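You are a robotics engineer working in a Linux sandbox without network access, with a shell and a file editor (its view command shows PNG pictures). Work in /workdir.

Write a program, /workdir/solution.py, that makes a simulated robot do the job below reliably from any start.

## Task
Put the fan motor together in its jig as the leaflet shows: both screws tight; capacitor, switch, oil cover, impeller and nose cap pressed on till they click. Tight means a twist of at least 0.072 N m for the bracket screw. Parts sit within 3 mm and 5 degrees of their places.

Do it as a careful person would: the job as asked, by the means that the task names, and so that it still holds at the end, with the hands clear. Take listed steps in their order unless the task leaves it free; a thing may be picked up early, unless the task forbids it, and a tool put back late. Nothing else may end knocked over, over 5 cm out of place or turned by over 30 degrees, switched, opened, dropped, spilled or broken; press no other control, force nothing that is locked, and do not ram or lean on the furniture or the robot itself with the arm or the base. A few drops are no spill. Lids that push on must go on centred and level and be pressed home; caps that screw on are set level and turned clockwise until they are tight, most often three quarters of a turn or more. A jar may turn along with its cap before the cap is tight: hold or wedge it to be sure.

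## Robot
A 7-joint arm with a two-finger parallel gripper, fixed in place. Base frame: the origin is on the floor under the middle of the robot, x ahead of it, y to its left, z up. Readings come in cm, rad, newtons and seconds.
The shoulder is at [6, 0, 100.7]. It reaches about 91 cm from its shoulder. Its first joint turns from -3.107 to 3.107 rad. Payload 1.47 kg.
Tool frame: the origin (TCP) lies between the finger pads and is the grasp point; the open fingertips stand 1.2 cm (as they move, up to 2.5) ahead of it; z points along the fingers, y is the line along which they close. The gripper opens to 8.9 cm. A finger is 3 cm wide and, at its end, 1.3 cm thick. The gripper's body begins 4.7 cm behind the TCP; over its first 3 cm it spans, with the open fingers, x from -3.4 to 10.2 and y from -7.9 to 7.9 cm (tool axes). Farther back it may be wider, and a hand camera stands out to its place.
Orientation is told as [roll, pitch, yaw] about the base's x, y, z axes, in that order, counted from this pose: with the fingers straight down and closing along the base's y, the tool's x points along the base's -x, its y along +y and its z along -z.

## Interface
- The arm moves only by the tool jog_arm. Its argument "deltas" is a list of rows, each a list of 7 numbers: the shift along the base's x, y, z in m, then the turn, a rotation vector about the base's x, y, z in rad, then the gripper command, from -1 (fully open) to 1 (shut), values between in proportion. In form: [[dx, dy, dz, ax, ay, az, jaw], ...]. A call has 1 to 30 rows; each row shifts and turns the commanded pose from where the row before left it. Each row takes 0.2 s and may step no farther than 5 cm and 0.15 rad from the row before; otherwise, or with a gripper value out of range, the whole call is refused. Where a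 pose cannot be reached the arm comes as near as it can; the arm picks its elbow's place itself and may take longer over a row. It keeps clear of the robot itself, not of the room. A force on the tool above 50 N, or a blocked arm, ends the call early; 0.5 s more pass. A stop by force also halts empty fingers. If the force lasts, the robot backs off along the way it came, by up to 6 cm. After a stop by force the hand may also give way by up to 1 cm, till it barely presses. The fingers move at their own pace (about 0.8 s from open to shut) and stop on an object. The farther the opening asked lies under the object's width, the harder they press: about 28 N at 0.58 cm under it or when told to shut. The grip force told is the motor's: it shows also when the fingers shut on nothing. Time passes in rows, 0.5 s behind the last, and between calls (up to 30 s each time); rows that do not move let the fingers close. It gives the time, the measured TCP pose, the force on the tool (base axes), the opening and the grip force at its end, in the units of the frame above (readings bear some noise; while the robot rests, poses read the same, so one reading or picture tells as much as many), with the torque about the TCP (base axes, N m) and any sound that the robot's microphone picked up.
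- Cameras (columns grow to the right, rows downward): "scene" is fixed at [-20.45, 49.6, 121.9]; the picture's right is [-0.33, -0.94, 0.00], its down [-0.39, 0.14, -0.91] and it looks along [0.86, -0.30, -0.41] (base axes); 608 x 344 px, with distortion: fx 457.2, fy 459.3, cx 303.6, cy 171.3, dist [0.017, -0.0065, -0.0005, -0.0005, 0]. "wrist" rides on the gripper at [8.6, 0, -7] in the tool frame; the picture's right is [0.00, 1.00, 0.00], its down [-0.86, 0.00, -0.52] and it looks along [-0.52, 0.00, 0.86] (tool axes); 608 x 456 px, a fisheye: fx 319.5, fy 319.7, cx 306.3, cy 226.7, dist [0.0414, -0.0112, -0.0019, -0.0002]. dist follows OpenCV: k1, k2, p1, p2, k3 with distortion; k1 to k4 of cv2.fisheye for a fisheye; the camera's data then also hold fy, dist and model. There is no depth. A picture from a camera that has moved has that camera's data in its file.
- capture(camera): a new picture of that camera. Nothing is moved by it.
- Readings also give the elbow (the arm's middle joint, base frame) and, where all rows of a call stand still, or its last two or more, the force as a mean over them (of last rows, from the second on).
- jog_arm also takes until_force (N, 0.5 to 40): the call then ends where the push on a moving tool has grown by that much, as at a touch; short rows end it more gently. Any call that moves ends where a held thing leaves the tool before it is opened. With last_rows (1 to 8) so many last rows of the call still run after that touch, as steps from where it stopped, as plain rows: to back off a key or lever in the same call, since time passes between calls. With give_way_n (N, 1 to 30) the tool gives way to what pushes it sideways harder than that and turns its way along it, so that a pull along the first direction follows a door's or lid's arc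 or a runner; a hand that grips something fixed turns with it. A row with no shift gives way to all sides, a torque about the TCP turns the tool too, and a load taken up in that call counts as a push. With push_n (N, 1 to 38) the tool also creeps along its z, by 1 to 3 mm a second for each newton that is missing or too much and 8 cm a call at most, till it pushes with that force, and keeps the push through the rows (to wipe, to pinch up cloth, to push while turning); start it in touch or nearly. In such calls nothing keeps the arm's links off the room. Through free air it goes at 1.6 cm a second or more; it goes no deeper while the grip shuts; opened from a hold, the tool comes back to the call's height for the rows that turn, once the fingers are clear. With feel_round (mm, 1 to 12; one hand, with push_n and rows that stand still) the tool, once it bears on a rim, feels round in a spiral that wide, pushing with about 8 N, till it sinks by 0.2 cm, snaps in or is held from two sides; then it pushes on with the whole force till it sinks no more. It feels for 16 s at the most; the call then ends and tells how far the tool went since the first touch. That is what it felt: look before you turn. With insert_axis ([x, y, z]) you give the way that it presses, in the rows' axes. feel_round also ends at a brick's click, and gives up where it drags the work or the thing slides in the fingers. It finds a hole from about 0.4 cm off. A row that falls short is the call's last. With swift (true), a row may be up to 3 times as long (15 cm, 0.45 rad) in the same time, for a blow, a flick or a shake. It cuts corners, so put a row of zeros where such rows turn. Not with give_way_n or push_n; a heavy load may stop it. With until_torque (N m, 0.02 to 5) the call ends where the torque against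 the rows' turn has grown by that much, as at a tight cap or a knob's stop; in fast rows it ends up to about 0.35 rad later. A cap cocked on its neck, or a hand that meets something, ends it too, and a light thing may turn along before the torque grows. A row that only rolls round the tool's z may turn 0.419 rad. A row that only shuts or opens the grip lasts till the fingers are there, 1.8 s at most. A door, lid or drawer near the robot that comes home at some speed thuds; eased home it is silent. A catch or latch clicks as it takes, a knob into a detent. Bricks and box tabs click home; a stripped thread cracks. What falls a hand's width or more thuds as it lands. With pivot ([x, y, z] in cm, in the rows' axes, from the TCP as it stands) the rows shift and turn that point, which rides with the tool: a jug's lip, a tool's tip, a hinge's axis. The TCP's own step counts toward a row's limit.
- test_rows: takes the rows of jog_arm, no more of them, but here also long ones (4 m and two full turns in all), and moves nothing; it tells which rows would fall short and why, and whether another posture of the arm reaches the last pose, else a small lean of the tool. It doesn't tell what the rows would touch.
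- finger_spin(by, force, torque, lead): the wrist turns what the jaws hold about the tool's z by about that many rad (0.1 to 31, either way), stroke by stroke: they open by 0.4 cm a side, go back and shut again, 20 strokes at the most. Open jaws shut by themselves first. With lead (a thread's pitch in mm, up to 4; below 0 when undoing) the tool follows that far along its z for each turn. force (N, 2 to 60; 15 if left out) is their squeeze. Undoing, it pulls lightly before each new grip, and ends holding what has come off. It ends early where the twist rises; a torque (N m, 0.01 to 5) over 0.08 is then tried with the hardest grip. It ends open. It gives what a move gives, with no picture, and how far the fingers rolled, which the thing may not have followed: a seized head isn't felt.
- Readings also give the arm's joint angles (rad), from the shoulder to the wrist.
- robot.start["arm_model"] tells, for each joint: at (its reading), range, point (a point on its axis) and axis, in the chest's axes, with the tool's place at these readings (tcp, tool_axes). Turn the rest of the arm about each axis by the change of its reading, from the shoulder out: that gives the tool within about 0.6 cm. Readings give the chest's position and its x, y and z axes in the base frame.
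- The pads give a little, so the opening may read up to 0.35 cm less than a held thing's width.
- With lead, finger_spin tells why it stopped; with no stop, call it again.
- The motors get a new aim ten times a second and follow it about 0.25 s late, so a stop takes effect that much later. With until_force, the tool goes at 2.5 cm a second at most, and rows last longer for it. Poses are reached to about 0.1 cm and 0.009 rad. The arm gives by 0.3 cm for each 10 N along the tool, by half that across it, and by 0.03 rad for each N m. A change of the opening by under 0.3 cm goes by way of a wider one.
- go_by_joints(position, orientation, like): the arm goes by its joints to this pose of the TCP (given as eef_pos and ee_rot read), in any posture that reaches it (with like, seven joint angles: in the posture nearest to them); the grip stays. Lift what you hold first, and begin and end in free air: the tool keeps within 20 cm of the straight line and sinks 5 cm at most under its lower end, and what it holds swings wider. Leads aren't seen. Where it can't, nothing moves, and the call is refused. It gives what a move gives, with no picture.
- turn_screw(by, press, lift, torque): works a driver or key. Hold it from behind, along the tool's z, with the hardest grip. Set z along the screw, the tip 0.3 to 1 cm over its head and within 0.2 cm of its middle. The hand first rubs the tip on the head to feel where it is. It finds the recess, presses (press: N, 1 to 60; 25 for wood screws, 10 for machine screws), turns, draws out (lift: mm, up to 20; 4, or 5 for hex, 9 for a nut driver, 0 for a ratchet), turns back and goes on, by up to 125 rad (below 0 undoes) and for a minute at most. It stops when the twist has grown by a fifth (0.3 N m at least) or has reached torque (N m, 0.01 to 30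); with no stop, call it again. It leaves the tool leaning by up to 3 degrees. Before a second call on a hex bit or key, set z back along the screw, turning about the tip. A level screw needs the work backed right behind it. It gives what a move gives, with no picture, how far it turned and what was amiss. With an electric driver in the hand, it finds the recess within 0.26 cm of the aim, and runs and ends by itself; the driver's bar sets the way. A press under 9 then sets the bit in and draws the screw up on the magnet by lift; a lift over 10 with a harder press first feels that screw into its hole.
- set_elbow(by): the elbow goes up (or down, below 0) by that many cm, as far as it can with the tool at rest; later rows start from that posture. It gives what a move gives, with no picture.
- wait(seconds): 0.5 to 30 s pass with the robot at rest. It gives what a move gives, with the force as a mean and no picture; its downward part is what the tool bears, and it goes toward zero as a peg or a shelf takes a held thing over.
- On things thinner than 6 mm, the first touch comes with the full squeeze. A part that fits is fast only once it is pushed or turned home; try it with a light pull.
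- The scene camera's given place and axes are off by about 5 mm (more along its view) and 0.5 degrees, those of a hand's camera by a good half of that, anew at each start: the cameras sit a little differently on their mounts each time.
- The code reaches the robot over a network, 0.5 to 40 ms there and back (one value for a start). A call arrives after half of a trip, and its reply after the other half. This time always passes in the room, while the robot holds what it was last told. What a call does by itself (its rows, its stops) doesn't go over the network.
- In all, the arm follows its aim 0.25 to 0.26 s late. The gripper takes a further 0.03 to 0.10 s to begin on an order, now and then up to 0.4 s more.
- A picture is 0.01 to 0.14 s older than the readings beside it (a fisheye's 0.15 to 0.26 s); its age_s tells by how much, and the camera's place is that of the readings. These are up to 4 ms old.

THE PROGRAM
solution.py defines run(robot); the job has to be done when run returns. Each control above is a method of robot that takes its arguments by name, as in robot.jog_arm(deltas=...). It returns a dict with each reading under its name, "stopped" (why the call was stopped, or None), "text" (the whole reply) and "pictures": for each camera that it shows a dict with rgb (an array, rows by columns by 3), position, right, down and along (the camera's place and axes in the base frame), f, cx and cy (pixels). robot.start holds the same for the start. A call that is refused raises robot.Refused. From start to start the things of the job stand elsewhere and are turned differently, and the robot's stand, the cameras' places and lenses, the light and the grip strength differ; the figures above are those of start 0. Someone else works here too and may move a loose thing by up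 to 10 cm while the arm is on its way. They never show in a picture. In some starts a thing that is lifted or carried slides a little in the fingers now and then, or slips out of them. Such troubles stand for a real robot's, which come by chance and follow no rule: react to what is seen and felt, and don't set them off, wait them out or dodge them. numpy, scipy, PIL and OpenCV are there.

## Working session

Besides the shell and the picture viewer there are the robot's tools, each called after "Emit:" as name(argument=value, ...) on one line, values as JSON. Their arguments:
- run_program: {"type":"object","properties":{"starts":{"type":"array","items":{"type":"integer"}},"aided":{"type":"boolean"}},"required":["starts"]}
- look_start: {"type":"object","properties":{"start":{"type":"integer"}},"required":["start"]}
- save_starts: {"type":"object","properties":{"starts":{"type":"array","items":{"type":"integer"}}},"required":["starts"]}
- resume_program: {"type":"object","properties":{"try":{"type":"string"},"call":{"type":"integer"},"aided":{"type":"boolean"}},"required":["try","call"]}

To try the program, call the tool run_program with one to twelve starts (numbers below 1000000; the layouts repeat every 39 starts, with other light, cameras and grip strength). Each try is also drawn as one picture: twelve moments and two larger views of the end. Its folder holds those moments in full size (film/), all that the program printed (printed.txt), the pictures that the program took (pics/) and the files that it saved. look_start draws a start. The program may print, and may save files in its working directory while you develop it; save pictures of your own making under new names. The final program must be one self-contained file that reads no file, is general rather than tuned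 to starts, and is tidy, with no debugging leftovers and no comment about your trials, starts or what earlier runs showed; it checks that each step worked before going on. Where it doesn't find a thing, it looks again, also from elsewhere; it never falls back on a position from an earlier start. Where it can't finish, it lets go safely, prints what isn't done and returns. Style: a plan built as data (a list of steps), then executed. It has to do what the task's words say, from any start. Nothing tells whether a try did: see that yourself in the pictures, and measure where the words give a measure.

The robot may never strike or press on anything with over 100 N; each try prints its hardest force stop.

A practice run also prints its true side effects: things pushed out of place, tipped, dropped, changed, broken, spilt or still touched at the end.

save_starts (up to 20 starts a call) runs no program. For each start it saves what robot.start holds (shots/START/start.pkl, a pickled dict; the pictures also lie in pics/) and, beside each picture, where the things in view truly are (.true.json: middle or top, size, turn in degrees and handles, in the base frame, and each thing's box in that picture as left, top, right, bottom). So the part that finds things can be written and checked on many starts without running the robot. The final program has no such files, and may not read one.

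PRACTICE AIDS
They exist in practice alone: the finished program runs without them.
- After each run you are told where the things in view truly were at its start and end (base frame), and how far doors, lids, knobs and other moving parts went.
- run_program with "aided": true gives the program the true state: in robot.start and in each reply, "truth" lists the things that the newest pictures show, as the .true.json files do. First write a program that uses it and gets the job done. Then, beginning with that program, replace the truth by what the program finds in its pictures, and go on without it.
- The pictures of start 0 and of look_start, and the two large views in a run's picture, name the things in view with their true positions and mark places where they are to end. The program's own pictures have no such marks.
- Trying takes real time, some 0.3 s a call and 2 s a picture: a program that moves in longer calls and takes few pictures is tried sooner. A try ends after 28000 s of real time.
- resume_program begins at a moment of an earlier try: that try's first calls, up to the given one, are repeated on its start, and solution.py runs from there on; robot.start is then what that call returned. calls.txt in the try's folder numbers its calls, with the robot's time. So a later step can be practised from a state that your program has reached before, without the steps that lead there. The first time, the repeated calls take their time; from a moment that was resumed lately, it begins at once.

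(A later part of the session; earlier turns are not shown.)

```bash
cd /workdir; cat src/10*.py src/20*.py src/30*.py
```

```text
"""Puts the fan motor together in its jig.

Lengths are in cm, angles in rad, and poses are 4 x 4 matrices in the robot's base frame.
"""

from contextlib import suppress
from dataclasses import dataclass
from functools import cache, cached_property
from itertools import product
from operator import itemgetter

import cv2
import numpy as np
from scipy.spatial import cKDTree
from scipy.spatial.transform import Rotation

EX, EY, EZ = np.eye(3)
DEG = np.pi / 180
first = itemgetter(0)


class Trouble(Exception):
    """Something did not go as it should."""


class NoWay(Trouble):
    """A move cannot be made."""


class Slip(Trouble):
    """What the fingers held has left them."""


class Lost(Trouble):
    """A part is not where it was put."""


# ---------------------------------------------------------------- geometry

def norm(v):
    return np.linalg.norm(v, axis=-1)


def unit(v):
    v = np.asarray(v, float)
    return v / (norm(v)[..., None] + 1e-12)


def cross(a, b):
    a, b = np.asarray(a), np.asarray(b)
    return a[..., [1, 2, 0]] * b[..., [2, 0, 1]] - a[..., [2, 0, 1]] * b[..., [1, 2, 0]]


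def turn(vector):
    vector = np.asarray(vector, float)
    return Rotation.from_rotvec(vector.reshape(-1, 3)).as_matrix().reshape(vector.shape + (3,))


def turn_between(a, b):
    """The rotation vector that takes the axes of pose a to those of pose b."""
    return Rotation.from_matrix(b[..., :3, :3] @ a[..., :3, :3].swapaxes(-1, -2)).as_rotvec()


def shortest_turn(a, b):
    """The rotation matrix that takes direction a to direction b."""
    a, b = unit(a), unit(b)
    axis = cross(a, b)
    return turn(np.arctan2(norm(axis), a @ b) * (unit(axis) if norm(axis) > 1e-6 else EX))


def wrap(angle, period=2 * np.pi):
    return (angle + period / 2) % period - period / 2


def pose(place=(0, 0, 0), axes=np.eye(3), yaw=0.0):
    """A pose, or a stack of poses: the axes turned about the vertical and set at a place."""
    place, axes = np.asarray(place, float), turn(np.multiply.outer(yaw, EZ)) @ axes
    m = np.zeros(np.broadcast_shapes(place.shape[:-1], axes.shape[:-2]) + (4, 4))
    m[..., :3, :3], m[..., :3, 3], m[..., 3, 3] = axes, place, 1
    return m


def inverse(m):
    return np.linalg.inv(m)


def apply(m, points):
    points = np.asarray(points)
    if points.ndim == 1:
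        return m[..., :3, :3] @ points + m[..., :3, 3]
    return points @ m[..., :3, :3].swapaxes(-1, -2) + m[..., None, :3, 3]


def shifted(m, by):
    return pose(m[..., :3, 3] + by, m[..., :3, :3])


def nudged(m, step, about):
    """The pose m after a shift by step[:3] and a turn by step[3:] about a point."""
    r = turn(step[3:])
    return pose(about + r @ (m[:3, 3] - about) + step[:3], r @ m[:3, :3])


def between(a, b, shares):
    """Poses on the straight way from pose a to pose b."""
    return pose(a[:3, 3] + np.outer(shares, b[:3, 3] - a[:3, 3]), turn(np.outer(shares, turn_between(a, b))) @ a[:3, :3])


def heading(m):
    return np.arctan2(m[..., 1, 0], m[..., 0, 0])


def roll_pitch_yaw(axes):
    yaw = heading(axes)
    rest = turn(-yaw * EZ) @ axes
    return np.array([np.arctan2(-rest[1, 2], rest[1, 1]), np.arctan2(-rest[2, 0], rest[0, 0]), yaw])


def ring(angles):
    return np.stack([np.cos(angles), np.sin(angles), np.zeros_like(angles)], -1)


def fractions(length, spacing):
    count = max(1, round(length / spacing))
    return (np.arange(count) + 0.5) / count


def span(a, b, spacing):
    return np.linspace(a, b, int(np.ceil(abs(b - a) / spacing)) + 1)


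def lattice(*axes):
    return np.stack(np.meshgrid(*axes, indexing="ij"), -1).reshape(-1, len(axes))


def mirrored(boxes, axis=0):
    """The boxes and their mirror images."""
    boxes = np.array(boxes, float).reshape(-1, 3, 2)
    other = boxes.copy()
    other[:, axis] = -boxes[:, axis, ::-1]
    return np.concatenate([boxes, other]).reshape(-1, 6).tolist()


class Shape:
    """A solid of boxes (x0, x1, y0, y1, z0, z1), rods along z (x, y, radius, z0, z1), balls (z, radius)
    and thin sheets (their outlines). Bores are rods that only add edges, lumps are rods without edges."""

    def __init__(self, boxes=(), rods=(), bores=(), lumps=(), balls=(), sheets=()):
        self.boxes = np.array(boxes, float).reshape(-1, 3, 2)
        self.rods, self.crisp = np.array([*rods, *lumps], float).reshape(-1, 5), rods
        self.bores, self.balls, self.sheets = bores, balls, sheets

    def distance(self, points):
        """The signed distance of points from the solid, sheets apart."""
        p = points[..., None, :]
        x, y, radius, z0, z1 = self.rods.T
        beyond = [np.maximum(self.boxes[:, :, 0] - p, p - self.boxes[:, :, 1]),
                  np.stack([np.hypot(p[..., 0] - x, p[..., 1] - y) - radius,
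                            np.maximum(z0 - p[..., 2], p[..., 2] - z1)], -1)]
        found = [norm(d.clip(0)) + d.max(-1).clip(None, 0) for d in beyond]
        return np.concatenate(found + [norm(p - z * EZ) - r for z, r in self.balls], -1).min(-1)

    def hides(self, points, eye):
        """Which of the points does the solid hide from the eye?"""
        p = points[:, None, :]
        d = np.where(np.abs(eye - p) < 1e-9, 1e-9, eye - p)
        a, b = (self.boxes[:, :, 0] - p) / d, (self.boxes[:, :, 1] - p) / d
        hidden = (np.minimum(a, b).max(-1).clip(0) < np.maximum(a, b).min(-1).clip(None, 1)).any(1)
        off, flat = p[..., :2] - self.rods[:, :2], d[..., :2]
        aa, ab = (flat ** 2).sum(-1), (off * flat).sum(-1)
        root = np.sqrt((ab ** 2 - aa * ((off ** 2).sum(-1) - self.rods[:, 2] ** 2)).clip(0))
        a, b = (self.rods[:, 3] - p[..., 2]) / d[..., 2], (self.rods[:, 4] - p[..., 2]) / d[..., 2]
        hidden |= (np.maximum((-ab - root) / aa, np.minimum(a, b)).clip(0)
                   < np.minimum((-ab + root) / aa, np.maximum(a, b)).clip(None, 1)).any(1)
        p, d = p[:, 0], d[:, 0]
        for z, radius in self.balls:
            nearest = (((z * EZ - p) * d).sum(1) / (d * d).sum(1)).clip(0, 1)
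            hidden |= norm(p + nearest[:, None] * d - z * EZ) < radius
        for outline in self.sheets:
            middle = outline.mean(0)
            normal = np.linalg.svd(outline - middle)[2][2]
            meet = p + (((middle - p) @ normal) / (d @ normal))[:, None] * d
            sides = cross(np.roll(outline, -1, 0) - outline, meet[:, None] - outline) @ normal
            hidden |= ((sides > 0).all(1) | (sides < 0).all(1)) & (((meet - p) * unit(d)).sum(1) > 0.4)
        return hidden

    @cache
    def creases(self, spacing):
        found = []
        for box, axis, sj, sk in product(self.boxes, range(3), (0, 1), (0, 1)):
            j, k = (axis + 1) % 3, (axis + 2) % 3
            length = box[axis, 1] - box[axis, 0]
            along = box[axis, 0] + length * fractions(length, spacing)
            p, out = np.empty((len(along), 3)), np.zeros(3)
            p[:, axis], p[:, j], p[:, k] = along, box[j, sj], box[k, sk]
            out[j], out[k] = 2 * sj - 1, 2 * sk - 1
            found.append((p, np.eye(3)[axis], out))
        for rounds, sign in ((self.crisp, 1), (self.bores, -0.2)):
            for x, y, radius, z0, z1 in rounds:
                out = ring(2 * np.pi * fractions(max(2 * np.pi * radius, 8 * spacing), spacing))
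                found += [(out * radius + (x, y, z), cross(EZ, out), out * sign + EZ * up)
                          for z, up in ((z0, -1), (z1, 1))]
        for outline in self.sheets:
            found += [(a + fractions(norm(b - a), spacing)[:, None] * (b - a), unit(b - a), 0 * EZ)
                      for a, b in zip(outline[:-1], outline[1:])]
        return self._joined(found)

    @staticmethod
    def _joined(found):
        return [np.concatenate([np.broadcast_to(f[i], f[0].shape) for f in found]) for i in range(3)]

    def edges(self, eye, spacing):
        """Points on the edges and outlines that the eye sees, and the edges' directions there."""
        found = [self.creases(spacing)]
        for x, y, radius, z0, z1 in self.crisp:
            towards = np.arctan2(eye[1] - y, eye[0] - x)
            half = np.arccos(min(1, radius / (np.hypot(eye[0] - x, eye[1] - y) + 1e-9)))
            heights = z0 + (z1 - z0) * fractions(z1 - z0, spacing)
            found += [(out * radius + (x, y, 0) + heights[:, None] * EZ, EZ, out)
                      for out in ring(towards + np.array([-half, half]))]
        for z, radius in self.balls:
            ray = eye - z * EZ
            sine = min(1, radius / norm(ray))
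            round_it = ring(2 * np.pi * fractions(2 * np.pi * radius, spacing)) @ shortest_turn(EZ, ray).T
            out = round_it * np.sqrt(1 - sine ** 2) + unit(ray) * sine
            found.append((out * radius + z * EZ, cross(unit(ray), round_it), out))
        points, tangents, out = self._joined(found)
        seen = ~self.hides(points + 0.02 * out, eye)
        return points[seen], tangents[seen], out[seen]

    @cache
    def skin(self, spacing):
        """Points spread over the surface, corners and rims included."""
        def circle(radius, x, y, z):
            count = max(2 * np.pi * radius, 6 * spacing) if radius > 0 else 0
            return ring(2 * np.pi * fractions(count, spacing)) * radius + (x, y, z)

        found = []
        for box in self.boxes:
            p = lattice(*[span(*side, spacing) for side in box])
            found.append(p[((p == box[:, 0]) | (p == box[:, 1])).any(1)])
        for x, y, radius, z0, z1 in self.rods:
            found += [circle(radius, x, y, z) for z in span(z0, z1, spacing)]
            found += [circle(r, x, y, z) for r in span(0, radius, spacing)[:-1] for z in (z0, z1)]
        for z, radius in self.balls:
            found += [circle(radius * np.sin(a), 0, 0, z + radius * np.cos(a))
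                      for a in span(0, np.pi, spacing / radius)]
        for outline in self.sheets:
            rim = np.concatenate([np.linspace(a, b, int(norm(b - a) / spacing) + 2)[:-1]
                                  for a, b in zip(outline, np.roll(outline, -1, 0))])
            found += [rim + t * (outline.mean(0) - rim) for t in span(0, 0.97, spacing / 3)]
        points = np.concatenate(found)
        return points[self.distance(points) > -0.02]

    @cached_property
    def pieces(self):
        """Clouds of points whose convex hulls make up the shape."""
        circle = ring(np.arange(12) * 30 * DEG)
        return ([lattice(*box) for box in self.boxes] + list(self.sheets)
                + [np.r_[circle * r + (x, y, z0), circle * r + (x, y, z1)] for x, y, r, z0, z1 in self.rods]
                + [Shape(balls=[ball]).skin(0.5) for ball in self.balls])


# ---------------------------------------------------------------- the kit

TABLE = 74.0
BENCH_FRONT, BENCH_RIGHT = -11.4, 30.0

# Each colour is a stretch in (log red/green, log blue/green), counted from the bench top's, and its spread.
PALETTE = {
    "bench": ((-0.02, -0.02), (0.01, 0.0), 0.03),
    "grey": ((0.11, 0.07), (0.2, 0.12), 0.035),
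    "wood": ((0.3, -0.12), (0.47, -0.33), 0.055),
    "copper": ((0.35, 0.02), (0.8, -0.35), 0.07),
    "brass": ((0.22, -0.4), (0.5, -1.5), 0.11),
    "red": ((0.65, 0.05), (2.2, 0.1), 0.08),
    "blue": ((-0.05, 0.35), (-0.6, 1.0), 0.1),
    "teal": ((-0.22, 0.09), (-1.4, 0.09), 0.04),
    "green": ((-0.15, -0.25), (-0.5, -0.7), 0.09),
}


@dataclass(eq=False)
class Kind:
    """What a kind of thing looks like and how it can lie."""
    shape: Shape
    colours: tuple = ()
    downs: tuple = ((0, 0, -1),)    # its own directions that can point down when it rests, the commonest first
    folds: int = 1                  # how many ways round its z are alike; 0 for a round thing
    reversible: bool = False        # the same upside down
    marks: tuple = ()               # spots of another colour
    tinted: Shape = None            # the pieces that have the colours, if not all have them

    @cached_property
    def middle(self):
        return EZ * (self.tinted or self.shape).skin(0.1)[:, 2].mean()

    @cached_property
    def size(self):
        return norm(self.shape.skin(0.3) - self.middle).max()

    @cached_property
    def probes(self):
        """Points on the thing, and points just outside it."""
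        shape = self.tinted or self.shape
        chance, skin = np.random.default_rng(0), shape.skin(0.1)
        for x, y, radius, _, _ in shape.bores:
            skin = skin[np.hypot(skin[:, 0] - x, skin[:, 1] - y) > radius * (radius > 0.5)]
        around = chance.uniform(skin.min(0) - 0.7, skin.max(0) + 0.7, (6000, 3))
        away = cKDTree(skin).query(around)[0]
        around = around[(away > 0.3) & (away < 0.7) & (shape.distance(around) > 0)]
        return chance.choice(skin, 140, replace=False).astype(np.float32), around[:140].astype(np.float32)


def corner_screws(x, y, top):
    return [(sx * (x - 0.6), sy * (y - 0.6), 0.26, top - 0.05, top + 0.02) for sx in (-1, 1) for sy in (-1, 1)]


def pair(x, y, radius, z0, z1, middle=0.0):
    return [(middle - x, y, radius, z0, z1), (middle + x, y, radius, z0, z1)]


def tube(radius, bore, height):
    return Shape(rods=[(0, 0, radius, 0, height)], bores=[(0, 0, bore, 0, height)])


UPRIGHT, UPENDED, SIDEWAYS = (0, 0, -1), (0, 0, 1), (0, -1, 0)
BLADE = np.array([(1.5, 0.9, 1.1), (3.4, 2.6, 1.17), (4.38, 3.04, 1.14), (5.7, 2.5, 1.06), (6.57, 0.93, 0.76),
                  (6.57, -0.93, 0.53), (5.7, -2.5, 0.33), (4.38, -3.04, 0.2), (3.4, -2.6, 0.19), (1.5, -0.9, 0.2)])

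JIG = Kind(Shape([(-6.98, 6.98, -6.47, 6.47, 0, 1.2)] + mirrored([
    (1.38, 6, 2.36, 3.24, 1.2, 1.8), (5.14, 6, -3.25, 2.36, 1.2, 1.8), (4.02, 5.14, -3.25, -2.35, 1.2, 1.8)]),
    bores=corner_screws(6.98, 6.47, 1.2)))
HOLDER = Kind(Shape([(-7.52, 7.52, -2.27, 2.27, 0, 2.07)], pair(2.15, 0, 0.36, 2.07, 3.04, 2.64),
                    [(-4.52, 0, 0.55, 0, 2.07)] + corner_screws(7.5, 2.25, 2.07)))
STRIP = Kind(Shape([(-6.02, 6.02, -1.52, 1.52, 0, 1.17)], bores=corner_screws(6, 1.5, 1.17)
                   + pair(0.7, 0, 0.21, 0, 1.17, -2.73) + pair(0.5, 0, 0.21, 0, 1.17, 3.15)))
SCREWDRIVER = Kind(Shape(rods=[(0, 0, 1.53, 1.9, 5.4), (0, 0, 1.17, 7.5, 9.8), (0, 0, 0.29, 9.8, 19.4)],
                         lumps=[(0, 0, 1.35, 5.4, 7.5)], balls=[(1.45, 1.5)]),
                   ("green",), (SIDEWAYS,), 0, marks=(((0, 0, 4), "grey"), ((0, 0, 13), "grey"), ((0, 0, 17), "grey")),
                   tinted=Shape(rods=[(0, 0, 1.3, 0.2, 1.9), (0, 0, 1.17, 7.5, 9.7)]))
FOOT = Kind(Shape(
    [(-4.98, 4.98, -2.19, 2.19, 0, 1.21), (-1.67, 1.67, -5.37, -2.19, 0, 0.42), (-1.52, 1.52, -5.31, -3.68, 0.42, 1.28),
     (-1.18, 1.18, 2.19, 5.38, 0, 0.42), (-1.12, 1.12, 3.81, 5.38, 0.42, 1.28)],
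    pair(4, 0, 0.59, 1.97, 5.59) + pair(4, 0, 0.86, 1.21, 1.97),
    [(0, 0, 0.94, 0.4, 1.21)] + pair(4, 0, 0.23, 4, 5.59) + pair(0.71, -4.5, 0.22, 0.6, 1.28)
    + pair(0.5, 4.6, 0.22, 0.6, 1.28)),
    ("grey", "brass"), (UPRIGHT, (0, 0.63, 0.78), (0, -0.63, 0.78)), marks=(((0, 4.6, 1), "brass"), ((0, -4.5, 1), "grey")))
CAPACITOR = Kind(Shape([(-1.68, 1.68, -0.71, 0.71, 0.68, 3.17)], pair(0.7, 0, 0.08, 0, 0.68)),
                 ("grey",), (SIDEWAYS, (1, 0, 0), UPENDED), 2, marks=(((-0.7, 0, 0.2), "speck"), ((0.7, 0, 0.2), "speck")))
SWITCH = Kind(Shape([(-1, 1, -0.75, 0.75, 0.68, 2.67)], pair(0.5, 0, 0.08, 0, 0.68) + [(0, 0, 0.31, 2.67, 3.17)]),
              ("brass",), (SIDEWAYS, (1, 0, 0)), 2,
              marks=(((0, 0, 3), "grey"), ((-0.5, 0, 0.2), "speck"), ((0.5, 0, 0.2), "speck")))
PLAIN_BUSH = Kind(tube(0.87, 0.55, 1.6), ("brass",), (UPRIGHT, SIDEWAYS), 0, True)
STATOR = Kind(Shape(rods=pair(4, 0, 0.94, 0.47, 3.0),
                    lumps=[(0, 0, 2.72, 0.47, 3.06)] + [(x, y, 0.3, 0, 3.55) for x, y, _ in 2.15 * ring(np.arange(8) * 45 * DEG)],
                    bores=pair(4, 0, 0.72, 0.47, 3.0) + [(0, 0, 1.55, 0.3, 3.25), (0, 0, 2.67, 0.3, 3.25)]),
              ("grey", "copper"), (UPRIGHT, SIDEWAYS), 2, True, (((0, 2.1, 3.3), "copper"), ((0, -2.1, 3.3), "copper")))
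ROTOR = Kind(Shape(rods=[(0, 0, 0.5, 0, 1.63), (0, 0, 1.35, 1.63, 3.84), (0, 0, 0.49, 3.84, 7.32),
                         (0, 0, 0.29, 7.32, 10.6)]), ("grey",), (UPRIGHT, SIDEWAYS, (0, -1, 0.157)), 0)
SPACER = Kind(tube(0.8, 0.53, 1.02), ("red",), (UPRIGHT, SIDEWAYS), 0, True)
TOP_BRACKET = Kind(Shape([(-5, 5, -1.5, 1.5, 0.55, 1.33)], lumps=pair(4, 0, 0.9, 0, 0.55),
                         bores=[(0, 0, 0.91, 0.55, 1.33)] + pair(4, 0, 0.32, 0.55, 1.33)),
                   ("grey",), (UPRIGHT, UPENDED, SIDEWAYS), 2)
SCREW = Kind(Shape(rods=[(0, 0, 0.24, 0.08, 1.63), (0, 0, 0.43, 1.63, 1.99)], lumps=[(0, 0, 0.2, 0, 0.08)]),
             ("speck",), (UPRIGHT, UPENDED, (0, -1, -0.123)), 0)
FLANGED_BUSH = Kind(Shape(rods=[(0, 0, 0.84, 0, 0.9), (0, 0, 1.25, 0.9, 1.71)], bores=[(0, 0, 0.54, 0, 1.71)]),
                    ("brass",), (UPRIGHT, UPENDED, SIDEWAYS, (0, -1, -0.45)), 0)
OIL_COVER = Kind(Shape(rods=[(0, 0, 1.6, 0, 1.22)], bores=[(0, 0, 0.53, 0.85, 1.22), (0, 0, 1.32, 0, 0.85)]),
                 ("blue",), (UPRIGHT, UPENDED, SIDEWAYS), 0)
IMPELLER = Kind(Shape(rods=[(0, 0, 1.6, 0, 2.18)], bores=[(0, 0, 0.37, 0, 2.18)],
                      sheets=[BLADE @ turn(EZ * a * DEG).T for a in (0, 120, 240)]), ("teal",), (UPRIGHT, UPENDED), 3)
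NOSE_CAP = Kind(Shape(rods=[(0, 0, 1.11, 0, 1.1)], balls=[(1.08, 1.06)]), ("grey",), (UPRIGHT, SIDEWAYS), 0)

FIXTURES = {"jig": (JIG, (0, 0)), "holder": (HOLDER, (17.535, 9.99)), "strip": (STRIP, (16.53, 4.29))}

# The loose things, in the order in which they are looked for: a found one explains its part of the pictures.
LOOSE = {"impeller": IMPELLER, "oil cover": OIL_COVER, "spacer": SPACER, "foot bracket": FOOT,
         "screwdriver": SCREWDRIVER, "stator": STATOR, "top bracket": TOP_BRACKET, "rotor": ROTOR,
         "flanged bush": FLANGED_BUSH, "plain bush": PLAIN_BUSH, "switch": SWITCH, "capacitor": CAPACITOR, "nose cap": NOSE_CAP,
         "first screw": SCREW, "second screw": SCREW}


# ---------------------------------------------------------------- the arm and its hand

WIDE_OPEN = 8.85
LENS = pose((8.6, 0, -7), turn(-31.2 * DEG * EY) @ turn(90 * DEG * EZ))


def fingertip(opening):
    """How far the fingertips stand ahead of the TCP."""
    return np.sqrt(5.5 ** 2 - (opening / 2 - 0.9035) ** 2) - 3.004


def aimed(bearing, tilt):
    """Tool axes with the camera's side towards a bearing and the fingers leaning that way by a tilt."""
    return turn(np.multiply.outer(bearing, EZ)) @ turn(np.multiply.outer(tilt, -EY)) @ np.diag([1.0, -1, -1])


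@cache
def fingers(opening):
    side, tip = opening / 2, fingertip(opening)
    return Shape(mirrored([(-1.52, 1.52, side, side + 1.3, tip - 1.3, tip),
                           (-1.52, 1.52, side, side + 1.7, tip - 3.8, tip - 1.3),
                           (-1.52, 1.52, side + 0.3, min(side + 4.3, 4.9 + 0.68 * side), tip - 7, tip - 3.8)], axis=1))


PALM = Shape([(-3.5, 3.5, -6.3, 6.3, -15, -4.6), (3.5, 11.1, -2.8, 2.8, -14, -6.5), (-6, -3.5, -2, 2, -13.5, -9.8)],
             [(0, 0, 4.3, -28, -15)])
JOINT = Shape(balls=[(0, 5.7)])


@cache
def hand_points(opening):
    """Points on the hand, in the tool's axes."""
    return np.concatenate([fingers(opening).skin(0.5), PALM.skin(1.3)]).astype(np.float32)


class Chain:
    """The arm's kinematics. Solutions twist the upper arm and the forearm as little as they can;
    where the last joint would meet its stop, the elbow swings to the left, away from the door."""

    ROLLS = -2.7, 2.45

    def __init__(self, start):
        model = start["arm_model"]
        chest = pose(start["chest position"], np.transpose(start["chest axes"]))
        self.home, self.range = np.array(model["at"]), np.array(model["range"])
        self.points, self.axes = apply(chest, model["point"]), unit(model["axis"]) @ chest[:3, :3].T
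        self.tool = chest @ pose(model["tcp"], np.transpose(model["tool_axes"]))
        self.shoulder = self.points[0]

    def forward(self, joints):
        """The tool's poses, and the joints' places and axes, for rows of joint angles."""
        frame, points, axes = np.tile(np.eye(4), (len(joints), 1, 1)), [], []
        for point, axis, angle in zip(self.points, self.axes, (joints - self.home).T):
            points.append(apply(frame, point))
            axes.append(frame[:, :3, :3] @ axis)
            r = turn(np.outer(angle, axis))
            frame = frame @ pose(point - r @ point, r)
        return frame @ self.tool, np.stack(points, 1), np.stack(axes, 1)

    def guess(self, tools):
        """Rough joint angles for tool poses, with the elbow up."""
        wrist = apply(tools, -25 * EZ) - self.shoulder
        bearing = np.arctan2(wrist[:, 1], wrist[:, 0])
        lift = ((norm(wrist[:, :2]) - 33) / 32).clip(-0.2, 1.2)
        ahead, left, up = (turn(np.outer(-bearing, EZ)) @ tools[:, :3, 2:3])[..., 0].T
        below = -ahead * np.cos(lift) - up * np.sin(lift)
        bend = np.copysign(np.arcsin(np.hypot(left, below).clip(0, 1)), below)
        twist = np.arctan2(left * np.sign(bend), np.abs(below) + 0.1)
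        joints = np.c_[bearing, 0.4 + 0.3 * lift, 0 * lift, 2.4 - 0.7 * lift, twist, bend, 0 * lift]
        roll = self.forward(joints)[0][:, :3, :2].swapaxes(1, 2) @ tools[:, :3, :2]
        joints[:, 6] = np.arctan2(roll[:, 1, 0] - roll[:, 0, 1], roll[:, 0, 0] + roll[:, 1, 1])
        return joints

    def solve(self, tools, seed=None):
        """Joint angles for a stack of tool poses, and which of them the arm reaches."""
        joints = self.guess(tools) if seed is None else np.zeros((len(tools), 7)) + seed
        busy, miss, liked = np.arange(len(tools)), np.ones(len(tools)), np.eye(7)[6] * self.ROLLS[1]
        for _ in range(30):
            if seed is None:
                joints[joints[:, 6] < self.ROLLS[0], 6] += 2 * np.pi
            reached, points, axes = self.forward(joints[busy])
            error = np.c_[(tools[busy, :3, 3] - reached[:, :3, 3]) / 30, turn_between(reached, tools[busy])]
            slope = np.concatenate([cross(axes, reached[:, None, :3, 3] - points) / 30, axes], 2)
            springs = np.array([0, 0, 8e-4, 0, 1.5e-4, 0, 0]) + np.outer(joints[busy, 6] > self.ROLLS[1], liked) * 2e-3
            pull = slope @ error[..., None] + (springs * (liked - joints[busy]))[..., None]
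            step = np.linalg.solve(slope @ slope.swapaxes(1, 2) + (springs[..., None] + 3e-4) * np.eye(7), pull)[..., 0]
            size = np.abs(step).max(1)
            joints[busy] += step * np.minimum(1, 0.4 / (size + 1e-9))[:, None]
            miss[busy] = norm(error)
            busy = busy[size > 4e-3]
            if not len(busy):
                break
        return joints, (miss < 8e-3) & (joints[:, 3] > 0.5) & (self.leeway(joints) > 0.06)

    def leeway(self, joints):
        return np.minimum(joints - self.range[:, 0], self.range[:, 1] - joints).min(1)

    def strains(self, tools, seed=None):
        """Joint angles for tool poses, and how awkward they are; without end where they leave no room to move."""
        joints, reached = self.solve(tools, seed)
        _, _, upper, elbow, fore, bend, roll = np.abs(joints).T
        easy = reached & (self.leeway(joints) > 0.18) & (elbow > 0.72) & (upper < 0.8) & (fore < 2.1) & (roll < 2.75)
        strain = 0.03 * roll + upper + 2 * (np.abs(elbow - 1.9) - 0.8).clip(0) + 4 * (0.9 - elbow).clip(0) + (0.25 - bend).clip(0)
        return joints, np.where(easy, strain, np.inf)

    def link_points(self, joints):
        """Points on the wrist, the elbow and the forearm, which bulges to one side at the wrist."""
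        _, points, axes = self.forward(joints)
        wrist, elbow, along, bulge = points[:, 5], points[:, 3], axes[:, 4], points[:, 5] - 5.2 * axes[:, 5]
        middles = np.stack([wrist, bulge - along, bulge - 6 * along, bulge - 11 * along, wrist - 16 * along, elbow], 1)
        return (middles[:, :, None] + JOINT.skin(2.5)).reshape(len(joints), -1, 3)


class Arm:
    """Moves the arm and keeps its last readings."""

    READINGS = np.diag([-1.0, 1, -1])

    def __init__(self, robot):
        self.robot, self.chain, self.reply = robot, Chain(robot.start), robot.start
        self.aim, self.jaw, self.clicks = self.tool, -1.0, 0

    @property
    def tool(self):
        return pose(self.reply["eef_pos"], Rotation.from_euler("xyz", self.reply["ee_rot"]).as_matrix() @ self.READINGS)

    @property
    def joints(self):
        return np.array(self.reply["joint angles"])

    @property
    def opening(self):
        return self.reply["gripper_width"]

    def call(self, control, **arguments):
        """Works a control. Tells whether it ended at the force or the torque that was asked."""
        try:
            self.reply = getattr(self.robot, control)(**arguments)
        except self.robot.Refused as refusal:
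            raise NoWay(f"the robot refused: {refusal}") from None
        self.clicks += any(line.startswith("heard") and ("snap" in line or "click" in line)
                           for line in self.reply["text"].splitlines())
        stopped = self.reply["stopped"]
        if stopped:
            self.aim = self.tool
            if "asked" not in stopped:
                raise (Slip if "left the tool" in stopped else Trouble)(stopped)
        return bool(stopped)

    def jog(self, goal, step=3.0, twist_step=0.14, **guards):
        """Moves in a straight line. Tells whether a guard ended the move."""
        shift, twist = goal[:3, 3] - self.aim[:3, 3], turn_between(self.aim, goal)
        count = int(max(1, np.ceil(norm(shift) / step), np.ceil(norm(twist) / twist_step)))
        rows = [[*(shift / count / 100).tolist(), *(twist / count).tolist(), self.jaw]] * count
        for row in range(0, count, 30):
            if self.call("jog_arm", deltas=rows[row:row + 30], **guards):
                return True
        self.aim = goal
        return False

    def trim(self, goal, tolerance=0.04, tries=3):
        """Takes out what the arm misses a pose by."""
        for _ in range(tries):
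            miss = goal[:3, 3] - self.tool[:3, 3]
            if np.abs(miss).max() < tolerance or norm(miss) > 0.5:
                break
            self.jog(shifted(self.aim, miss))
        self.aim = goal

    def swing(self, goal, joints, halvings=3):
        """Moves by the joints. A wide way, or one that the robot refuses, is taken by halves, at last straight."""
        way = np.linspace(self.joints, joints, 9)
        tools = self.chain.forward(way)[0]
        places, angles = tools[:, :3, 3], roll_pitch_yaw(goal[:3, :3] @ self.READINGS)
        aside = places - np.linspace(places[0], places[-1], 9)
        if norm(aside).max() < 16 and places[:, 2].min() > places[[0, -1], 2].min() - 4:
            with suppress(NoWay):
                self.call("go_by_joints", position=goal[:3, 3].tolist(), orientation=angles.tolist(), like=joints.tolist())
                self.aim = goal
                return
        if halvings:
            self.swing(tools[4], way[4], halvings - 1)
            self.swing(goal, joints, halvings - 1)
        else:
            self.jog(goal, 2.0)

    def grip(self, opening):
        """Opens the fingers so far; at zero they squeeze."""
        self.jaw = float(np.clip(1 - (opening + 0.05) / 4.45, -1, 1)) if opening else 1.0
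        self.call("jog_arm", deltas=[[0.0] * 6 + [self.jaw]])

    def ratchet(self, angle, strokes):
        """Shuts the fingers, rolls the hand, opens them as before and rolls back, so many times."""
        roll = np.r_[0, 0, 0, self.aim[:3, 2] * angle / 4]
        rows = [[*(roll * way).tolist(), jaw] for sign, jaw in ((1, 1.0), (-1, self.jaw)) for way in (0, *[sign] * 4)]
        for done in range(0, strokes, 3):
            self.call("jog_arm", deltas=rows * min(3, strokes - done))

    def picture(self, camera="wrist"):
        self.call("wait", seconds=0.5)
        return self.robot.capture(camera=camera)["pictures"][camera]
```

```bash
cd /workdir; cat src/80*.py | head -330
```

```text
# ---------------------------------------------------------------- handling parts

@dataclass(frozen=True)
class Step:
    """Puts a part on the motor. Its place is told from another part's axis and from the jig's plate."""
    part: str
    on: str
    place: tuple
    depth: float                # how far above its place it first meets the motor
    drop: float = 0.0           # how far above its place it is let go
    shaft: float = None         # down to this height it follows the rotor's shaft, however that leans
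    finish: str = None          # "click" or "tighten"
    snug: float = 0.0           # from this height above its place it takes a push
    straddle: float = 0.0       # the fingers' opening for pressing it


PLATE = TABLE + 1.2
SCREW_TRAVEL, HEAD, SNUG, TIGHT = 0.5, 0.36, 0.04, 0.072
STROKE, ASTRIDE = 90 * DEG, 1.7     # the hand's roll in one stroke on a screw, and its opening between strokes
PECKS = np.concatenate([np.zeros((2, 3))] + [radius * ring(np.arange(count) * step * DEG) for radius, count, step in
                                             ((0.06, 3, 120), (0.11, 6, 60), (0.18, 8, 135), (0.26, 9, 160))])


class Hands:
    """Takes parts, carries them and sets them down."""

    def __init__(self, cell):
        self.cell, self.arm = cell, cell.arm
        self.transfer, self.down = None, EZ     # how the part was taken, and which way was down in the tool's axes
        self.outline = None                     # its edges as the camera saw them then

    def site(self, kind, place, without, fits=FITS):
        if kind.reversible and place[2, 2] < -0.5:
            place = place @ pose(kind.middle, turn(np.pi * EY)) @ pose(-kind.middle)
        return Site(kind, place, self.cell.relief(*without), self.arm.chain, fits)

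    def pick(self, thing, transfer):
        """Takes a thing as a transfer tells, after a last look from just above it."""
        cell, arm, fit_, width = self.cell, self.arm, transfer.fits[0], transfer.grips.width
        thing.pose, grip = transfer.poses[0], transfer.grip @ pose(fit_.aside * EY)
        arm.grip(fit_.opening(width))
        cell.travel(thing.pose @ grip @ pose(-2.5 * EZ))
        view = cell.view()
        share = fit([thing], [view], cell.others(thing), (0.04, 0.04, 0, 0, 0, 0.02), (5, 4, 3, 3), worth=6)
        if cell.gone(thing, [view]) or share < 0.15:
            raise Trouble(f"the {thing.name} has moved")
        goal = thing.pose @ grip
        if arm.jog(goal, 0.15, until_force=4) and norm(arm.tool[:3, 3] - goal[:3, 3]) > 0.15:
            raise Trouble(f"the fingers met something beside the {thing.name}")
        arm.trim(goal, 0.06, 2)
        hold = inverse(arm.tool) @ thing.pose
        hold[1, 3] = inverse(transfer.grip)[1, 3]
        arm.grip(0)
        if not width - 0.45 - 0.7 * transfer.grips.endwise < arm.opening < width + 0.2 or arm.opening < 0.12:
            raise Trouble(f"the fingers did not close on the {thing.name}")
        cell.held, cell.hold, self.transfer, self.down = thing, hold, transfer, -arm.tool[2, :3]
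        view, gripped = cell.view(), Thing(thing.name, thing.kind, arm.tool @ hold)
        slack = (0.2 if fit_.aside else 0.07, 0.05, 0.04, 0, 0, 0.015)
        fit([gripped], [view], cell.others(), slack, (6, 5, 4, 3, 3, 3), self.hold_axes(-EZ), self.pinch, 6)
        cell.hold, self.outline = inverse(arm.tool) @ gripped.pose, traced(gripped, view, cell.others())
        if arm.jog(shifted(arm.aim, 2.5 * EZ), 0.3, until_force=12):
            raise Trouble(f"the {thing.name} is stuck")
        self.check_hold()

    @property
    def pinch(self):
        return apply(self.arm.tool, EZ * (fingertip(self.arm.opening) - 0.5))

    def hold_axes(self, down):
        across = self.arm.tool[:3, 1]
        down = unit(down - across * (down @ across))
        return np.c_[cross(across, down), across, down]

    def check_hold(self):
        """Looks how the part sits in the fingers: as it did, or slid down between them, or swung round."""
        cell, view = self.cell, self.cell.view()
        thing, tool = cell.held, self.arm.tool

        def tried(slack, down=-EZ, slide=0.0, twist=0.0):
            axes = self.hold_axes(down)
            place = nudged(tool @ cell.hold, np.r_[axes[:, 2] * slide, axes[:, 1] * twist], self.pinch)
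            trial = Thing(thing.name, thing.kind, place, self.outline)
            return fit([trial], [view], cell.others(), slack, (5, 4, 3, 2, 2, 2), axes, self.pinch, 12), trial.pose

        steady = tried((0.02, 0.02, 0.01, 0, 0, 0.005))[0]
        slid, place = max((tried((0.03, 0.03, 0.3, 0, 0, 0.01), down, slide)
                           for down in (-EZ, tool[:3, :3] @ self.down) for slide in (0.2, 0.6, 1.1)), key=first)
        swung = max(tried((0.1, 0.05, 0.3, 0.01, 0.2, 0.03), -EZ, *start)[0]
                    for start in product((0, 0.5), (-0.5, -0.2, 0.2, 0.5)))
        has_slid = slid > 1.2 * steady
        firm = (slid if has_slid else steady) > max(0.2, 0.65 * swung) and self.arm.opening > 0.12
        if firm:
            cell.hold, self.down = inverse(tool) @ place if has_slid else cell.hold, -tool[2, :3]
        return firm

    def height_over(self, place):
        return (self.arm.tool @ self.cell.hold)[2, 3] - place[2, 3]

    def let_go(self, opening):
        """Opens the fingers and draws them back."""
        cell, arm = self.cell, self.arm
        cell.held.pose, cell.held = arm.tool @ cell.hold, None
        arm.grip(opening)
        arm.jog(arm.aim @ pose(-2.5 * EZ), 0.5)

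    def set_down(self, place, opening):
        """Sets the held part on the bench."""
        cell, arm = self.cell, self.arm
        cell.travel(shifted(place, 2 * EZ) @ inverse(cell.hold))
        self.check_hold()
        arm.jog(shifted(place, 0.5 * EZ) @ inverse(cell.hold), 0.3, until_force=4)
        if not arm.jog(shifted(arm.aim, -2 * EZ), 0.08, until_force=2.5):
            raise Trouble(f"the {cell.held.name} did not meet the bench")
        self.let_go(opening)

    def set_aside(self):
        """Sets the held part down on a free stretch of the bench: as it can lie, or else as it is held."""
        cell, grips, index = self.cell, self.transfer.grips, np.array([self.transfer.index])
        for rests in (None, [(self.arm.tool @ inverse(self.transfer.grip))[:3, :3]]):
            for sites in spare_sites(cell.held.kind, cell.relief(), self.arm.chain, rests=rests):
                cost, which, fit_, site = min(((*site.best(grips, index)[:, 0], site) for site in sites),
                                              key=first, default=(np.inf, 0, 0, None))
                if cost < np.inf:
                    return self.set_down(site.poses[int(which)], FITS[int(fit_)].opening(grips.width))
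        raise Trouble(f"there is no place to put the {cell.held.name} down")

    def push(self, force, depth):
        """Pushes down with a force, by a depth at most. Returns how far the hand sank."""
        before = self.arm.tool[2, 3]
        self.arm.jog(shifted(self.arm.aim, -EZ * (depth + 0.03 * force)), 0.06, until_force=force)
        return before - self.arm.tool[2, 3]

    def lower(self, path, step):
        """Lowers the held part along a path of its poses, feeling round wherever it bears too early."""
        cell, arm, end, clicks = self.cell, self.arm, path[-1], self.arm.clicks
        tools = [place @ inverse(cell.hold) for place in path]
        if not step.drop:
            tools.append(shifted(tools[-1], -0.45 * EZ))
        heights = [tool[2, 3] for tool in tools][::-1]
        offset, centre, lowest, pecks = 0 * EZ, 0 * EZ, np.inf, 0
        arm.jog(tools[0], 0.3, until_force=4)
        arm.trim(tools[0])
        while pecks < len(PECKS):
            ahead = [tool for tool in tools if tool[2, 3] < arm.aim[2, 3] - 0.02]
            touched = any(arm.jog(shifted(tool, offset), 0.08, until_force=3) for tool in ahead)
            height = self.height_over(end)
            if step.snug and height < step.snug and arm.clicks == clicks:
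                if self.push(9, height + 0.2) > 0.085 or height < 0.25 or step.shaft is not None:
                    if arm.clicks == clicks:
                        self.push(20, self.height_over(end) + 0.4)
                    if arm.clicks > clicks or step.shaft is not None:
                        return
                    break
            if not touched or height < 0.17 or arm.clicks > clicks:
                return
            if height < lowest - 0.25:
                centre, lowest, pecks = offset, height, 0
            rise = 0.3 if step.snug else 0.18
            offset, pecks, z = centre + PECKS[pecks], pecks + 1, arm.tool[2, 3] + rise
            again = pose([np.interp(z, heights, [tool[i, 3] for tool in tools][::-1]) for i in (0, 1)] + [z], tools[0][:3, :3])
            arm.jog(shifted(arm.aim, rise * EZ))
            arm.jog(shifted(again, offset))
            arm.trim(shifted(again, offset), 0.035, 1)
        raise Trouble(f"the {step.part} does not go in")

    def upright_pose(self, point, opening, without, bearings):
        """A pose for the upright hand with its fingertips at a point, with the most room round it."""
        tools = pose(point + EZ * fingertip(opening), aimed(np.array(bearings), 0.0))
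        joints, strain = self.arm.chain.strains(tools)
        room = sum(self.cell.relief(*without).headroom(tools, hand_points(opening), margin) > -0.25 for margin in (0, 0.3, 0.8))
        merit = np.where(np.abs(joints[:, 6]) < 2.1, room - 0.2 * strain, -9)
        if merit.max() < 0.5:
            raise Trouble("the hand has no room over the motor")
        return tools[merit.argmax()]

    def press(self, thing, step, seat):
        """Presses a part from above till it clicks. Tells whether it did."""
        arm, clicks, opening = self.arm, self.arm.clicks, step.straddle
        skin = thing.kind.shape.skin(0.1)
        top = apply(seat, EZ * skin[np.abs(skin[:, 1]) >= opening / 2, 2].max())
        bearings = heading(self.cell.things["foot bracket"].pose) + np.arange(4) * 90 * DEG
        goal = self.upright_pose(top, opening, [thing, self.cell.things["rotor"]][:1 + (not opening)], bearings)
        arm.grip(opening)
        self.cell.travel(shifted(goal, (thing.pose[2, 3] - seat[2, 3] + 1.5) * EZ))
        arm.trim(arm.aim)
        arm.jog(shifted(goal, -0.5 * EZ), 0.08, until_force=3)
        for force in (18, 28, 38):
            if arm.clicks == clicks:
                self.push(force, thing.pose[2, 3] - seat[2, 3] + 0.3)
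                arm.jog(shifted(arm.tool, 0.3 * EZ))
        arm.jog(shifted(arm.aim, 2 * EZ))
        return arm.clicks > clicks

    def feel(self, goal, opening):
        """Brings the fingertips down near a pose till they touch. Returns how far above the pose's they are then."""
        arm = self.arm
        arm.grip(opening)
        arm.jog(shifted(goal, 0.4 * EZ), 0.3, until_force=3)
        if not arm.jog(shifted(goal, -0.7 * EZ), 0.05, until_force=2.5):
            raise Trouble("the fingertips feel nothing")
        return arm.tool[2, 3] - goal[2, 3] + fingertip(ASTRIDE) - fingertip(opening)

    def wind(self, start, strokes):
        """Turns a screw by some strokes of the fingertips, and then tries it. Tells whether it resists."""
        arm = self.arm
        for count in (strokes, 0):
            arm.grip(ASTRIDE)
            arm.jog(start)
            arm.trim(start)
            arm.ratchet(STROKE, count)
        arm.grip(0)
        if arm.opening < 0.3:
            raise Lost("there is no screw between the fingertips")
        return arm.jog(start @ pose(yaw=STROKE), until_torque=SNUG)

    def run_down(self, screw):
        """Turns a screw in with the fingertips. Tells whether its head has come down on the bracket."""
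        cell, arm, bracket = self.cell, self.arm, self.cell.things["top bracket"]
        spot = np.r_[screw.pose[:2, 3], apply(bracket.pose, 1.33 * EZ)[2]]
        middle = self.upright_pose(spot, ASTRIDE, [screw], heading(bracket.pose) + np.array([0, np.pi]))
        arm.grip(ASTRIDE + 0.6)
        cell.travel(shifted(middle, 1.5 * EZ))
        for strokes in (12, 9, 3, 3, 3, 6, 6, 6):
            arm.trim(arm.aim)
            level = self.feel(middle, ASTRIDE + 0.6)
            if level > 0.35:
                raise Trouble(f"the fingers do not come down beside the {screw.name}")
            arm.jog(shifted(middle, (level + 0.2) * EZ))
            try:
                resists = self.wind(shifted(middle, (level + 0.03) * EZ) @ pose(yaw=-STROKE / 2), strokes)
            except Slip:
                resists = True
            arm.grip(ASTRIDE)
            arm.jog(shifted(arm.aim, 0.3 * EZ))
            arm.jog(shifted(middle, 1.5 * EZ))
            if resists:
                head = self.feel(shifted(middle, (level + 0.6) * EZ), 0.1) + 0.6
                arm.jog(shifted(middle, 1.5 * EZ))
                if head < HEAD + 0.12:
                    return True
        return False


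# ---------------------------------------------------------------- the assembly

class Assembly:
    """Carries out steps, each till it is seen to be done."""

    def __init__(self, robot):
        self.cell = Cell(robot)
        self.arm, self.hands = self.cell.arm, Hands(self.cell)
        self.shunned, self.fast = {}, set()         # grips that failed, and parts that have clicked or been screwed down
        self.clicks = 0                             # the clicks that were heard before the last part was put on

    def seat(self, step):
        things = self.cell.things
        yaw = heading(things["jig" if step.on == "jig" else "foot bracket"].pose)
        return pose((*things[step.on].pose[:2, 3], PLATE), yaw=yaw) @ pose(step.place)

    def path(self, step, axes):
        """A part's poses on its way down to where it is let go."""
        seat, heights = self.seat(step), [step.depth + 0.35, step.drop]
        if step.shaft is not None:
            heights[1:1] = [h for h in (step.shaft, step.shaft - 0.4) if h > step.drop]
        path = []
        for height in heights:
            place = seat[:3, 3] + height * EZ
            if step.shaft is not None and height >= step.shaft:
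                foot, axis = self.cell.things["rotor"].pose[:3, [3, 2]].T
                place = foot + axis * (place[2] - foot[2]) / axis[2]
            path.append(pose(place, axes))
        return path

    def plan(self, thing, step, without=()):
        """The next transfer for a part, as if some things were not there, and whether it ends on the motor."""
        start = self.hands.site(thing.kind, thing.pose, [thing, *without], FITS + DRAWING_FITS)
        seat = self.hands.site(thing.kind, shifted(self.seat(step), step.drop * EZ), [thing, *without])
        return plan_transfer(thing.kind, start, seat, self.shunned.get(thing.name, ()))

    def plan_removal(self, thing, avoided):
        """A transfer that takes a thing to a free stretch of the bench, away from some points."""
        start = self.hands.site(thing.kind, thing.pose, [thing], FITS + DRAWING_FITS)
        for sites in spare_sites(thing.kind, self.cell.relief(), self.arm.chain, avoided):
            best = Transfer()
            for site in sorted(sites, key=lambda site: abs(site.poses[0, 2, 2] - start.poses[0, 2, 2]))[:12]:
                found = best_transfer(thing.kind, start, site, best.cost - 0.3, self.shunned.get(thing.name, ()))
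                best = found if found.grips else best
            if best.grips:
                return best
        return Transfer()

    def obstacle(self, thing, step, cost):
        """A loose thing whose removal makes a part's transfer possible or much easier, or None."""
        cell, spots = self.cell, np.array([thing.middle, self.seat(step)[:3, 3]])
        near = [(norm((other.middle - spots)[:, :2]).min() - 0.5 * other.kind.size, other) for other in cell.loose
                if other is not thing and other.kind in FACES]
        near = [other for gap, other in sorted(near, key=first) if gap < 12]
        if not near or self.plan(thing, step, near)[0].cost > min(cost - 1.5, 99):
            return None
        movable = []
        for other in near[:5]:
            if self.plan_removal(other, spots).grips:
                movable.append(other)
                if self.plan(thing, step, [other])[0].cost < min(cost - 1.5, 99):
                    return other
        return movable[0] if movable and cost == np.inf else None

    def carry_aside(self, thing, transfer):
        self.take(thing, transfer)
        self.hands.set_down(transfer.poses[1], transfer.fits[1].opening(transfer.grips.width))

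    def take(self, thing, transfer):
        try:
            self.hands.pick(thing, transfer)
        except Trouble:
            self.shunned.setdefault(thing.name, []).append(transfer.grip)
            raise

    def fetch(self, step):
        """Makes the next move that brings a part nearer to its place. Tells whether it was put there."""
        cell = self.cell
        thing = cell.locate(step.part)
        for other in [other for other in cell.loose if other is not thing and cell.gone(other, cell.seen)]:
            cell.locate(other.name)
        seat, bare = self.seat(step), Relief(cell.bench, cell.room.leaflet)
        obstacle = next((other for other in cell.loose if other is not thing and norm(other.middle - seat[:3, 3]) < 16
                         and bare.adding([other]).headroom(seat, thing.kind.shape.skin(0.3), 0.3) < 0), None)
        transfer, direct = (Transfer(), False) if obstacle else self.plan(thing, step)
```

```bash
cd /workdir; cat src/80*.py | tail -n +331; cat src/90*.py
```

```text
        if not obstacle and transfer.cost > 4.5:
            obstacle = self.obstacle(thing, step, transfer.cost)
        if obstacle:
            avoided = np.array([thing.middle, seat[:3, 3]])
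            thing = cell.locate(obstacle.name)
            transfer, direct = self.plan_removal(thing, avoided), False
        if not transfer.grips:
            transfer, direct = self.plan_removal(thing, [thing.middle]), False
        if not transfer.grips:
            raise Trouble(f"there is no way to take the {thing.name}")
        if not direct:
            self.carry_aside(thing, transfer)
            return False
        self.take(thing, transfer)
        self.put_on(thing, step, transfer)
        return True

    def put_on(self, thing, step, transfer):
        """Brings the held part down on its place and lets it go."""
        cell, arm, hands = self.cell, self.arm, self.hands
        path = self.path(step, transfer.poses[1][:3, :3])
        cell.travel(shifted(path[0], 1.2 * EZ) @ inverse(cell.hold))
        if not hands.check_hold():
            raise Trouble(f"the {thing.name} does not sit in the fingers as it should")
        self.clicks = arm.clicks
        hands.lower(path, step)
        cell.fitted.append(thing)
        hands.let_go(transfer.fits[1].opening(transfer.grips.width))

    def follow_motor(self, views, parts):
        """Fits the parts that are on the motor to some views: the foot bracket has play in the jig."""
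        others, before = self.cell.others(), parts[0].pose
        fit(parts[:1], views, others, (0.2, 0.2, 0, 0, 0, 0.04), (6, 4, 3, 2, 1.5, 1, 1))
        for part in parts[1:]:
            part.pose = parts[0].pose @ inverse(before) @ part.pose
            if part.kind is ROTOR:
                fit([part], views, others, (0.03, 0.03, 0, 0.05, 0.05, 0), (6, 4, 3, 2, 1.5, 1), about=part.pose[:3, 3])
            else:
                fit([part], views, others, (0.05, 0.05, 0, 0, 0, 0.01), (2, 1.5, 1))

    def inspect(self, step):
        """Looks at the motor from two sides, or more while in doubt. Tells whether the step's part is in its place."""
        cell, thing = self.cell, self.cell.things[step.part]
        spot, folds = apply(self.seat(step), thing.kind.middle), thing.kind.folds or np.inf
        views = cell.look_round(spot, 19, 1, cell.fitted)
        while len(views) < 4:
            views.append(cell.look_at(spot, 19, unlike=views, without=cell.fitted))
            if cell.fitted[0] is not thing:
                self.follow_motor(views, cell.fitted[:-1])
            seat, trials = self.seat(step), []
            spin = heading(thing.pose) - wrap(heading(thing.pose) - heading(seat), 2 * np.pi / min(folds, 360))
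            for height in np.arange(-SCREW_TRAVEL * (thing.kind is SCREW), step.depth + 0.3, 0.5):
                trial = Thing(thing.name, thing.kind, pose(seat[:3, 3] + height * EZ, yaw=spin))
                share = fit([trial], views, cell.others(thing), (0.15, 0.15, 0.3, 0.05, 0.05, 0.05), (5, 4, 3, 2, 1.5, 1))
                off = inverse(seat) @ trial.pose
                placed = norm(off[:2, 3]) < 0.3 and off[2, 2] > np.cos(8 * DEG) and off[2, 3] < max(0.35, step.snug)
                trials.append((share * colour_match(trial, views, cell.others(thing)) * (1 + 0.15 * placed), placed, trial))
            score, placed, trial = max(trials, key=first)
            if placed and score > 0.14:
                break
        cell.seen, placed = views, placed and score > 0.1
        if thing.kind is SCREW or (thing in self.fast and not placed):
            thing.pose = pose(seat[:3, 3], yaw=spin)
            return True
        if score > 0.1:
            thing.pose = trial.pose
        if placed and thing.kind is not ROTOR and thing.pose[2, 3] < seat[2, 3] + 0.35:
            thing.pose = pose((*thing.pose[:2, 3], seat[2, 3]), yaw=heading(thing.pose))
        return placed

    def finish(self, step):
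        """Checks a part that has been let go on the motor and makes it fast. Tells whether it is done."""
        thing = self.cell.things[step.part]
        if step.finish == "click" and self.arm.clicks > self.clicks:
            self.fast.add(thing)
        if not self.inspect(step):
            raise Lost(f"the {thing.name} is not in its place")
        if step.finish == "click" and thing not in self.fast:
            self.hands.press(thing, step, self.seat(step))
            return False
        if step.finish == "tighten":
            if not self.hands.run_down(thing):
                return False
            self.fast.add(thing)
            self.inspect(step)
            thing.pose = shifted(thing.pose, -SCREW_TRAVEL * EZ)
        return True

    def recover(self):
        """Frees the hand after trouble."""
        cell, arm = self.cell, self.arm
        arm.call("wait", seconds=1.0)
        if cell.held and arm.opening > 0.12:
            self.hands.set_aside()
            return
        if cell.held:
            place = arm.tool @ cell.hold
            cell.held.pose = shifted(place, -EZ * cell.relief().headroom(place, cell.held.kind.shape.skin(0.3)))
            cell.held = None
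        arm.grip(arm.opening + 0.8)
        arm.jog(arm.aim @ pose(-2 * EZ), 0.5)

    def carry_out(self, step):
        cell, troubles = self.cell, 0
        for _ in range(14):
            try:
                if troubles and cell.held:
                    self.recover()
                if (cell.things.get(step.part) in cell.fitted or self.fetch(step)) and self.finish(step):
                    return
            except Trouble as trouble:
                thing, troubles = cell.things.get(step.part), troubles + 1
                print(f"{step.part}: {trouble}")
                if isinstance(trouble, Lost) and thing in cell.fitted and thing not in self.fast:
                    cell.fitted.remove(thing)
                if troubles > 6:
                    raise
                if not cell.held:
                    self.recover()
        raise Trouble(f"the {step.part} will not stay in its place")

    def stand_clear(self):
        """Puts down what the hand holds and takes the hand away from the bench."""
        cell, arm = self.cell, self.arm
        if cell.held:
            with suppress(Trouble):
                self.recover()
        with suppress(Trouble):
            if cell.held:
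                arm.jog(shifted(arm.aim, -EZ * ((arm.tool @ cell.hold)[2, 3] - TABLE)), 0.2, until_force=3)
                self.hands.let_go(arm.opening + 0.8)
            if cell.room:
                cell.travel(cell.bench @ pose((-2, -6, 24), aimed(90 * DEG, 0.0)))


# ---------------------------------------------------------------- the plan

PLAN = [
    Step("foot bracket", "jig", (0, 0, 0), 0.6),
    Step("switch", "foot bracket", (0, 4.6, 0.6), 0.7, finish="click", snug=0.95, straddle=0.9),
    Step("capacitor", "foot bracket", (0, -4.5, 0.6), 0.7, finish="click", snug=0.95),
    Step("plain bush", "foot bracket", (0, 0, 0.4), 0.8),
    Step("stator", "foot bracket", (0, 0, 1.35), 3.8),
    Step("rotor", "plain bush", (0, 0, 0.45), 4.4),
    Step("spacer", "rotor", (0, 0, 4.3), 6.8, drop=0.7, shaft=2.2),
    Step("top bracket", "foot bracket", (0, 0, 5.1), 6.0, shaft=4.6),
    Step("first screw", "top bracket", (-4, 0, 5.3), 1.15, finish="tighten"),
    Step("second screw", "top bracket", (4, 0, 5.3), 1.15, finish="tighten"),
    Step("flanged bush", "top bracket", (0, 0, 5.55), 5.5, shaft=1.6),
    Step("oil cover", "rotor", (0, 0, 6.45), 4.6, shaft=0, finish="click", snug=1.0, straddle=1.4),
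    Step("impeller", "rotor", (0, 0, 7.8), 3.3, shaft=0, finish="click", snug=2.0, straddle=1.0),
    Step("nose cap", "rotor", (0, 0, 10.0), 1.1, shaft=0, finish="click", snug=0.6),
]


def run(robot):
    assembly, left = Assembly(robot), list(PLAN)
    try:
        assembly.cell.take_stock(assembly.cell.learn_bench())
        while left:
            assembly.carry_out(left[0])
            print(f"{left.pop(0).part}: done")
    except Trouble as trouble:
        print(f"Stopped: {trouble}. Not done: {', '.join(step.part for step in left)}.")
    assembly.stand_clear()
```

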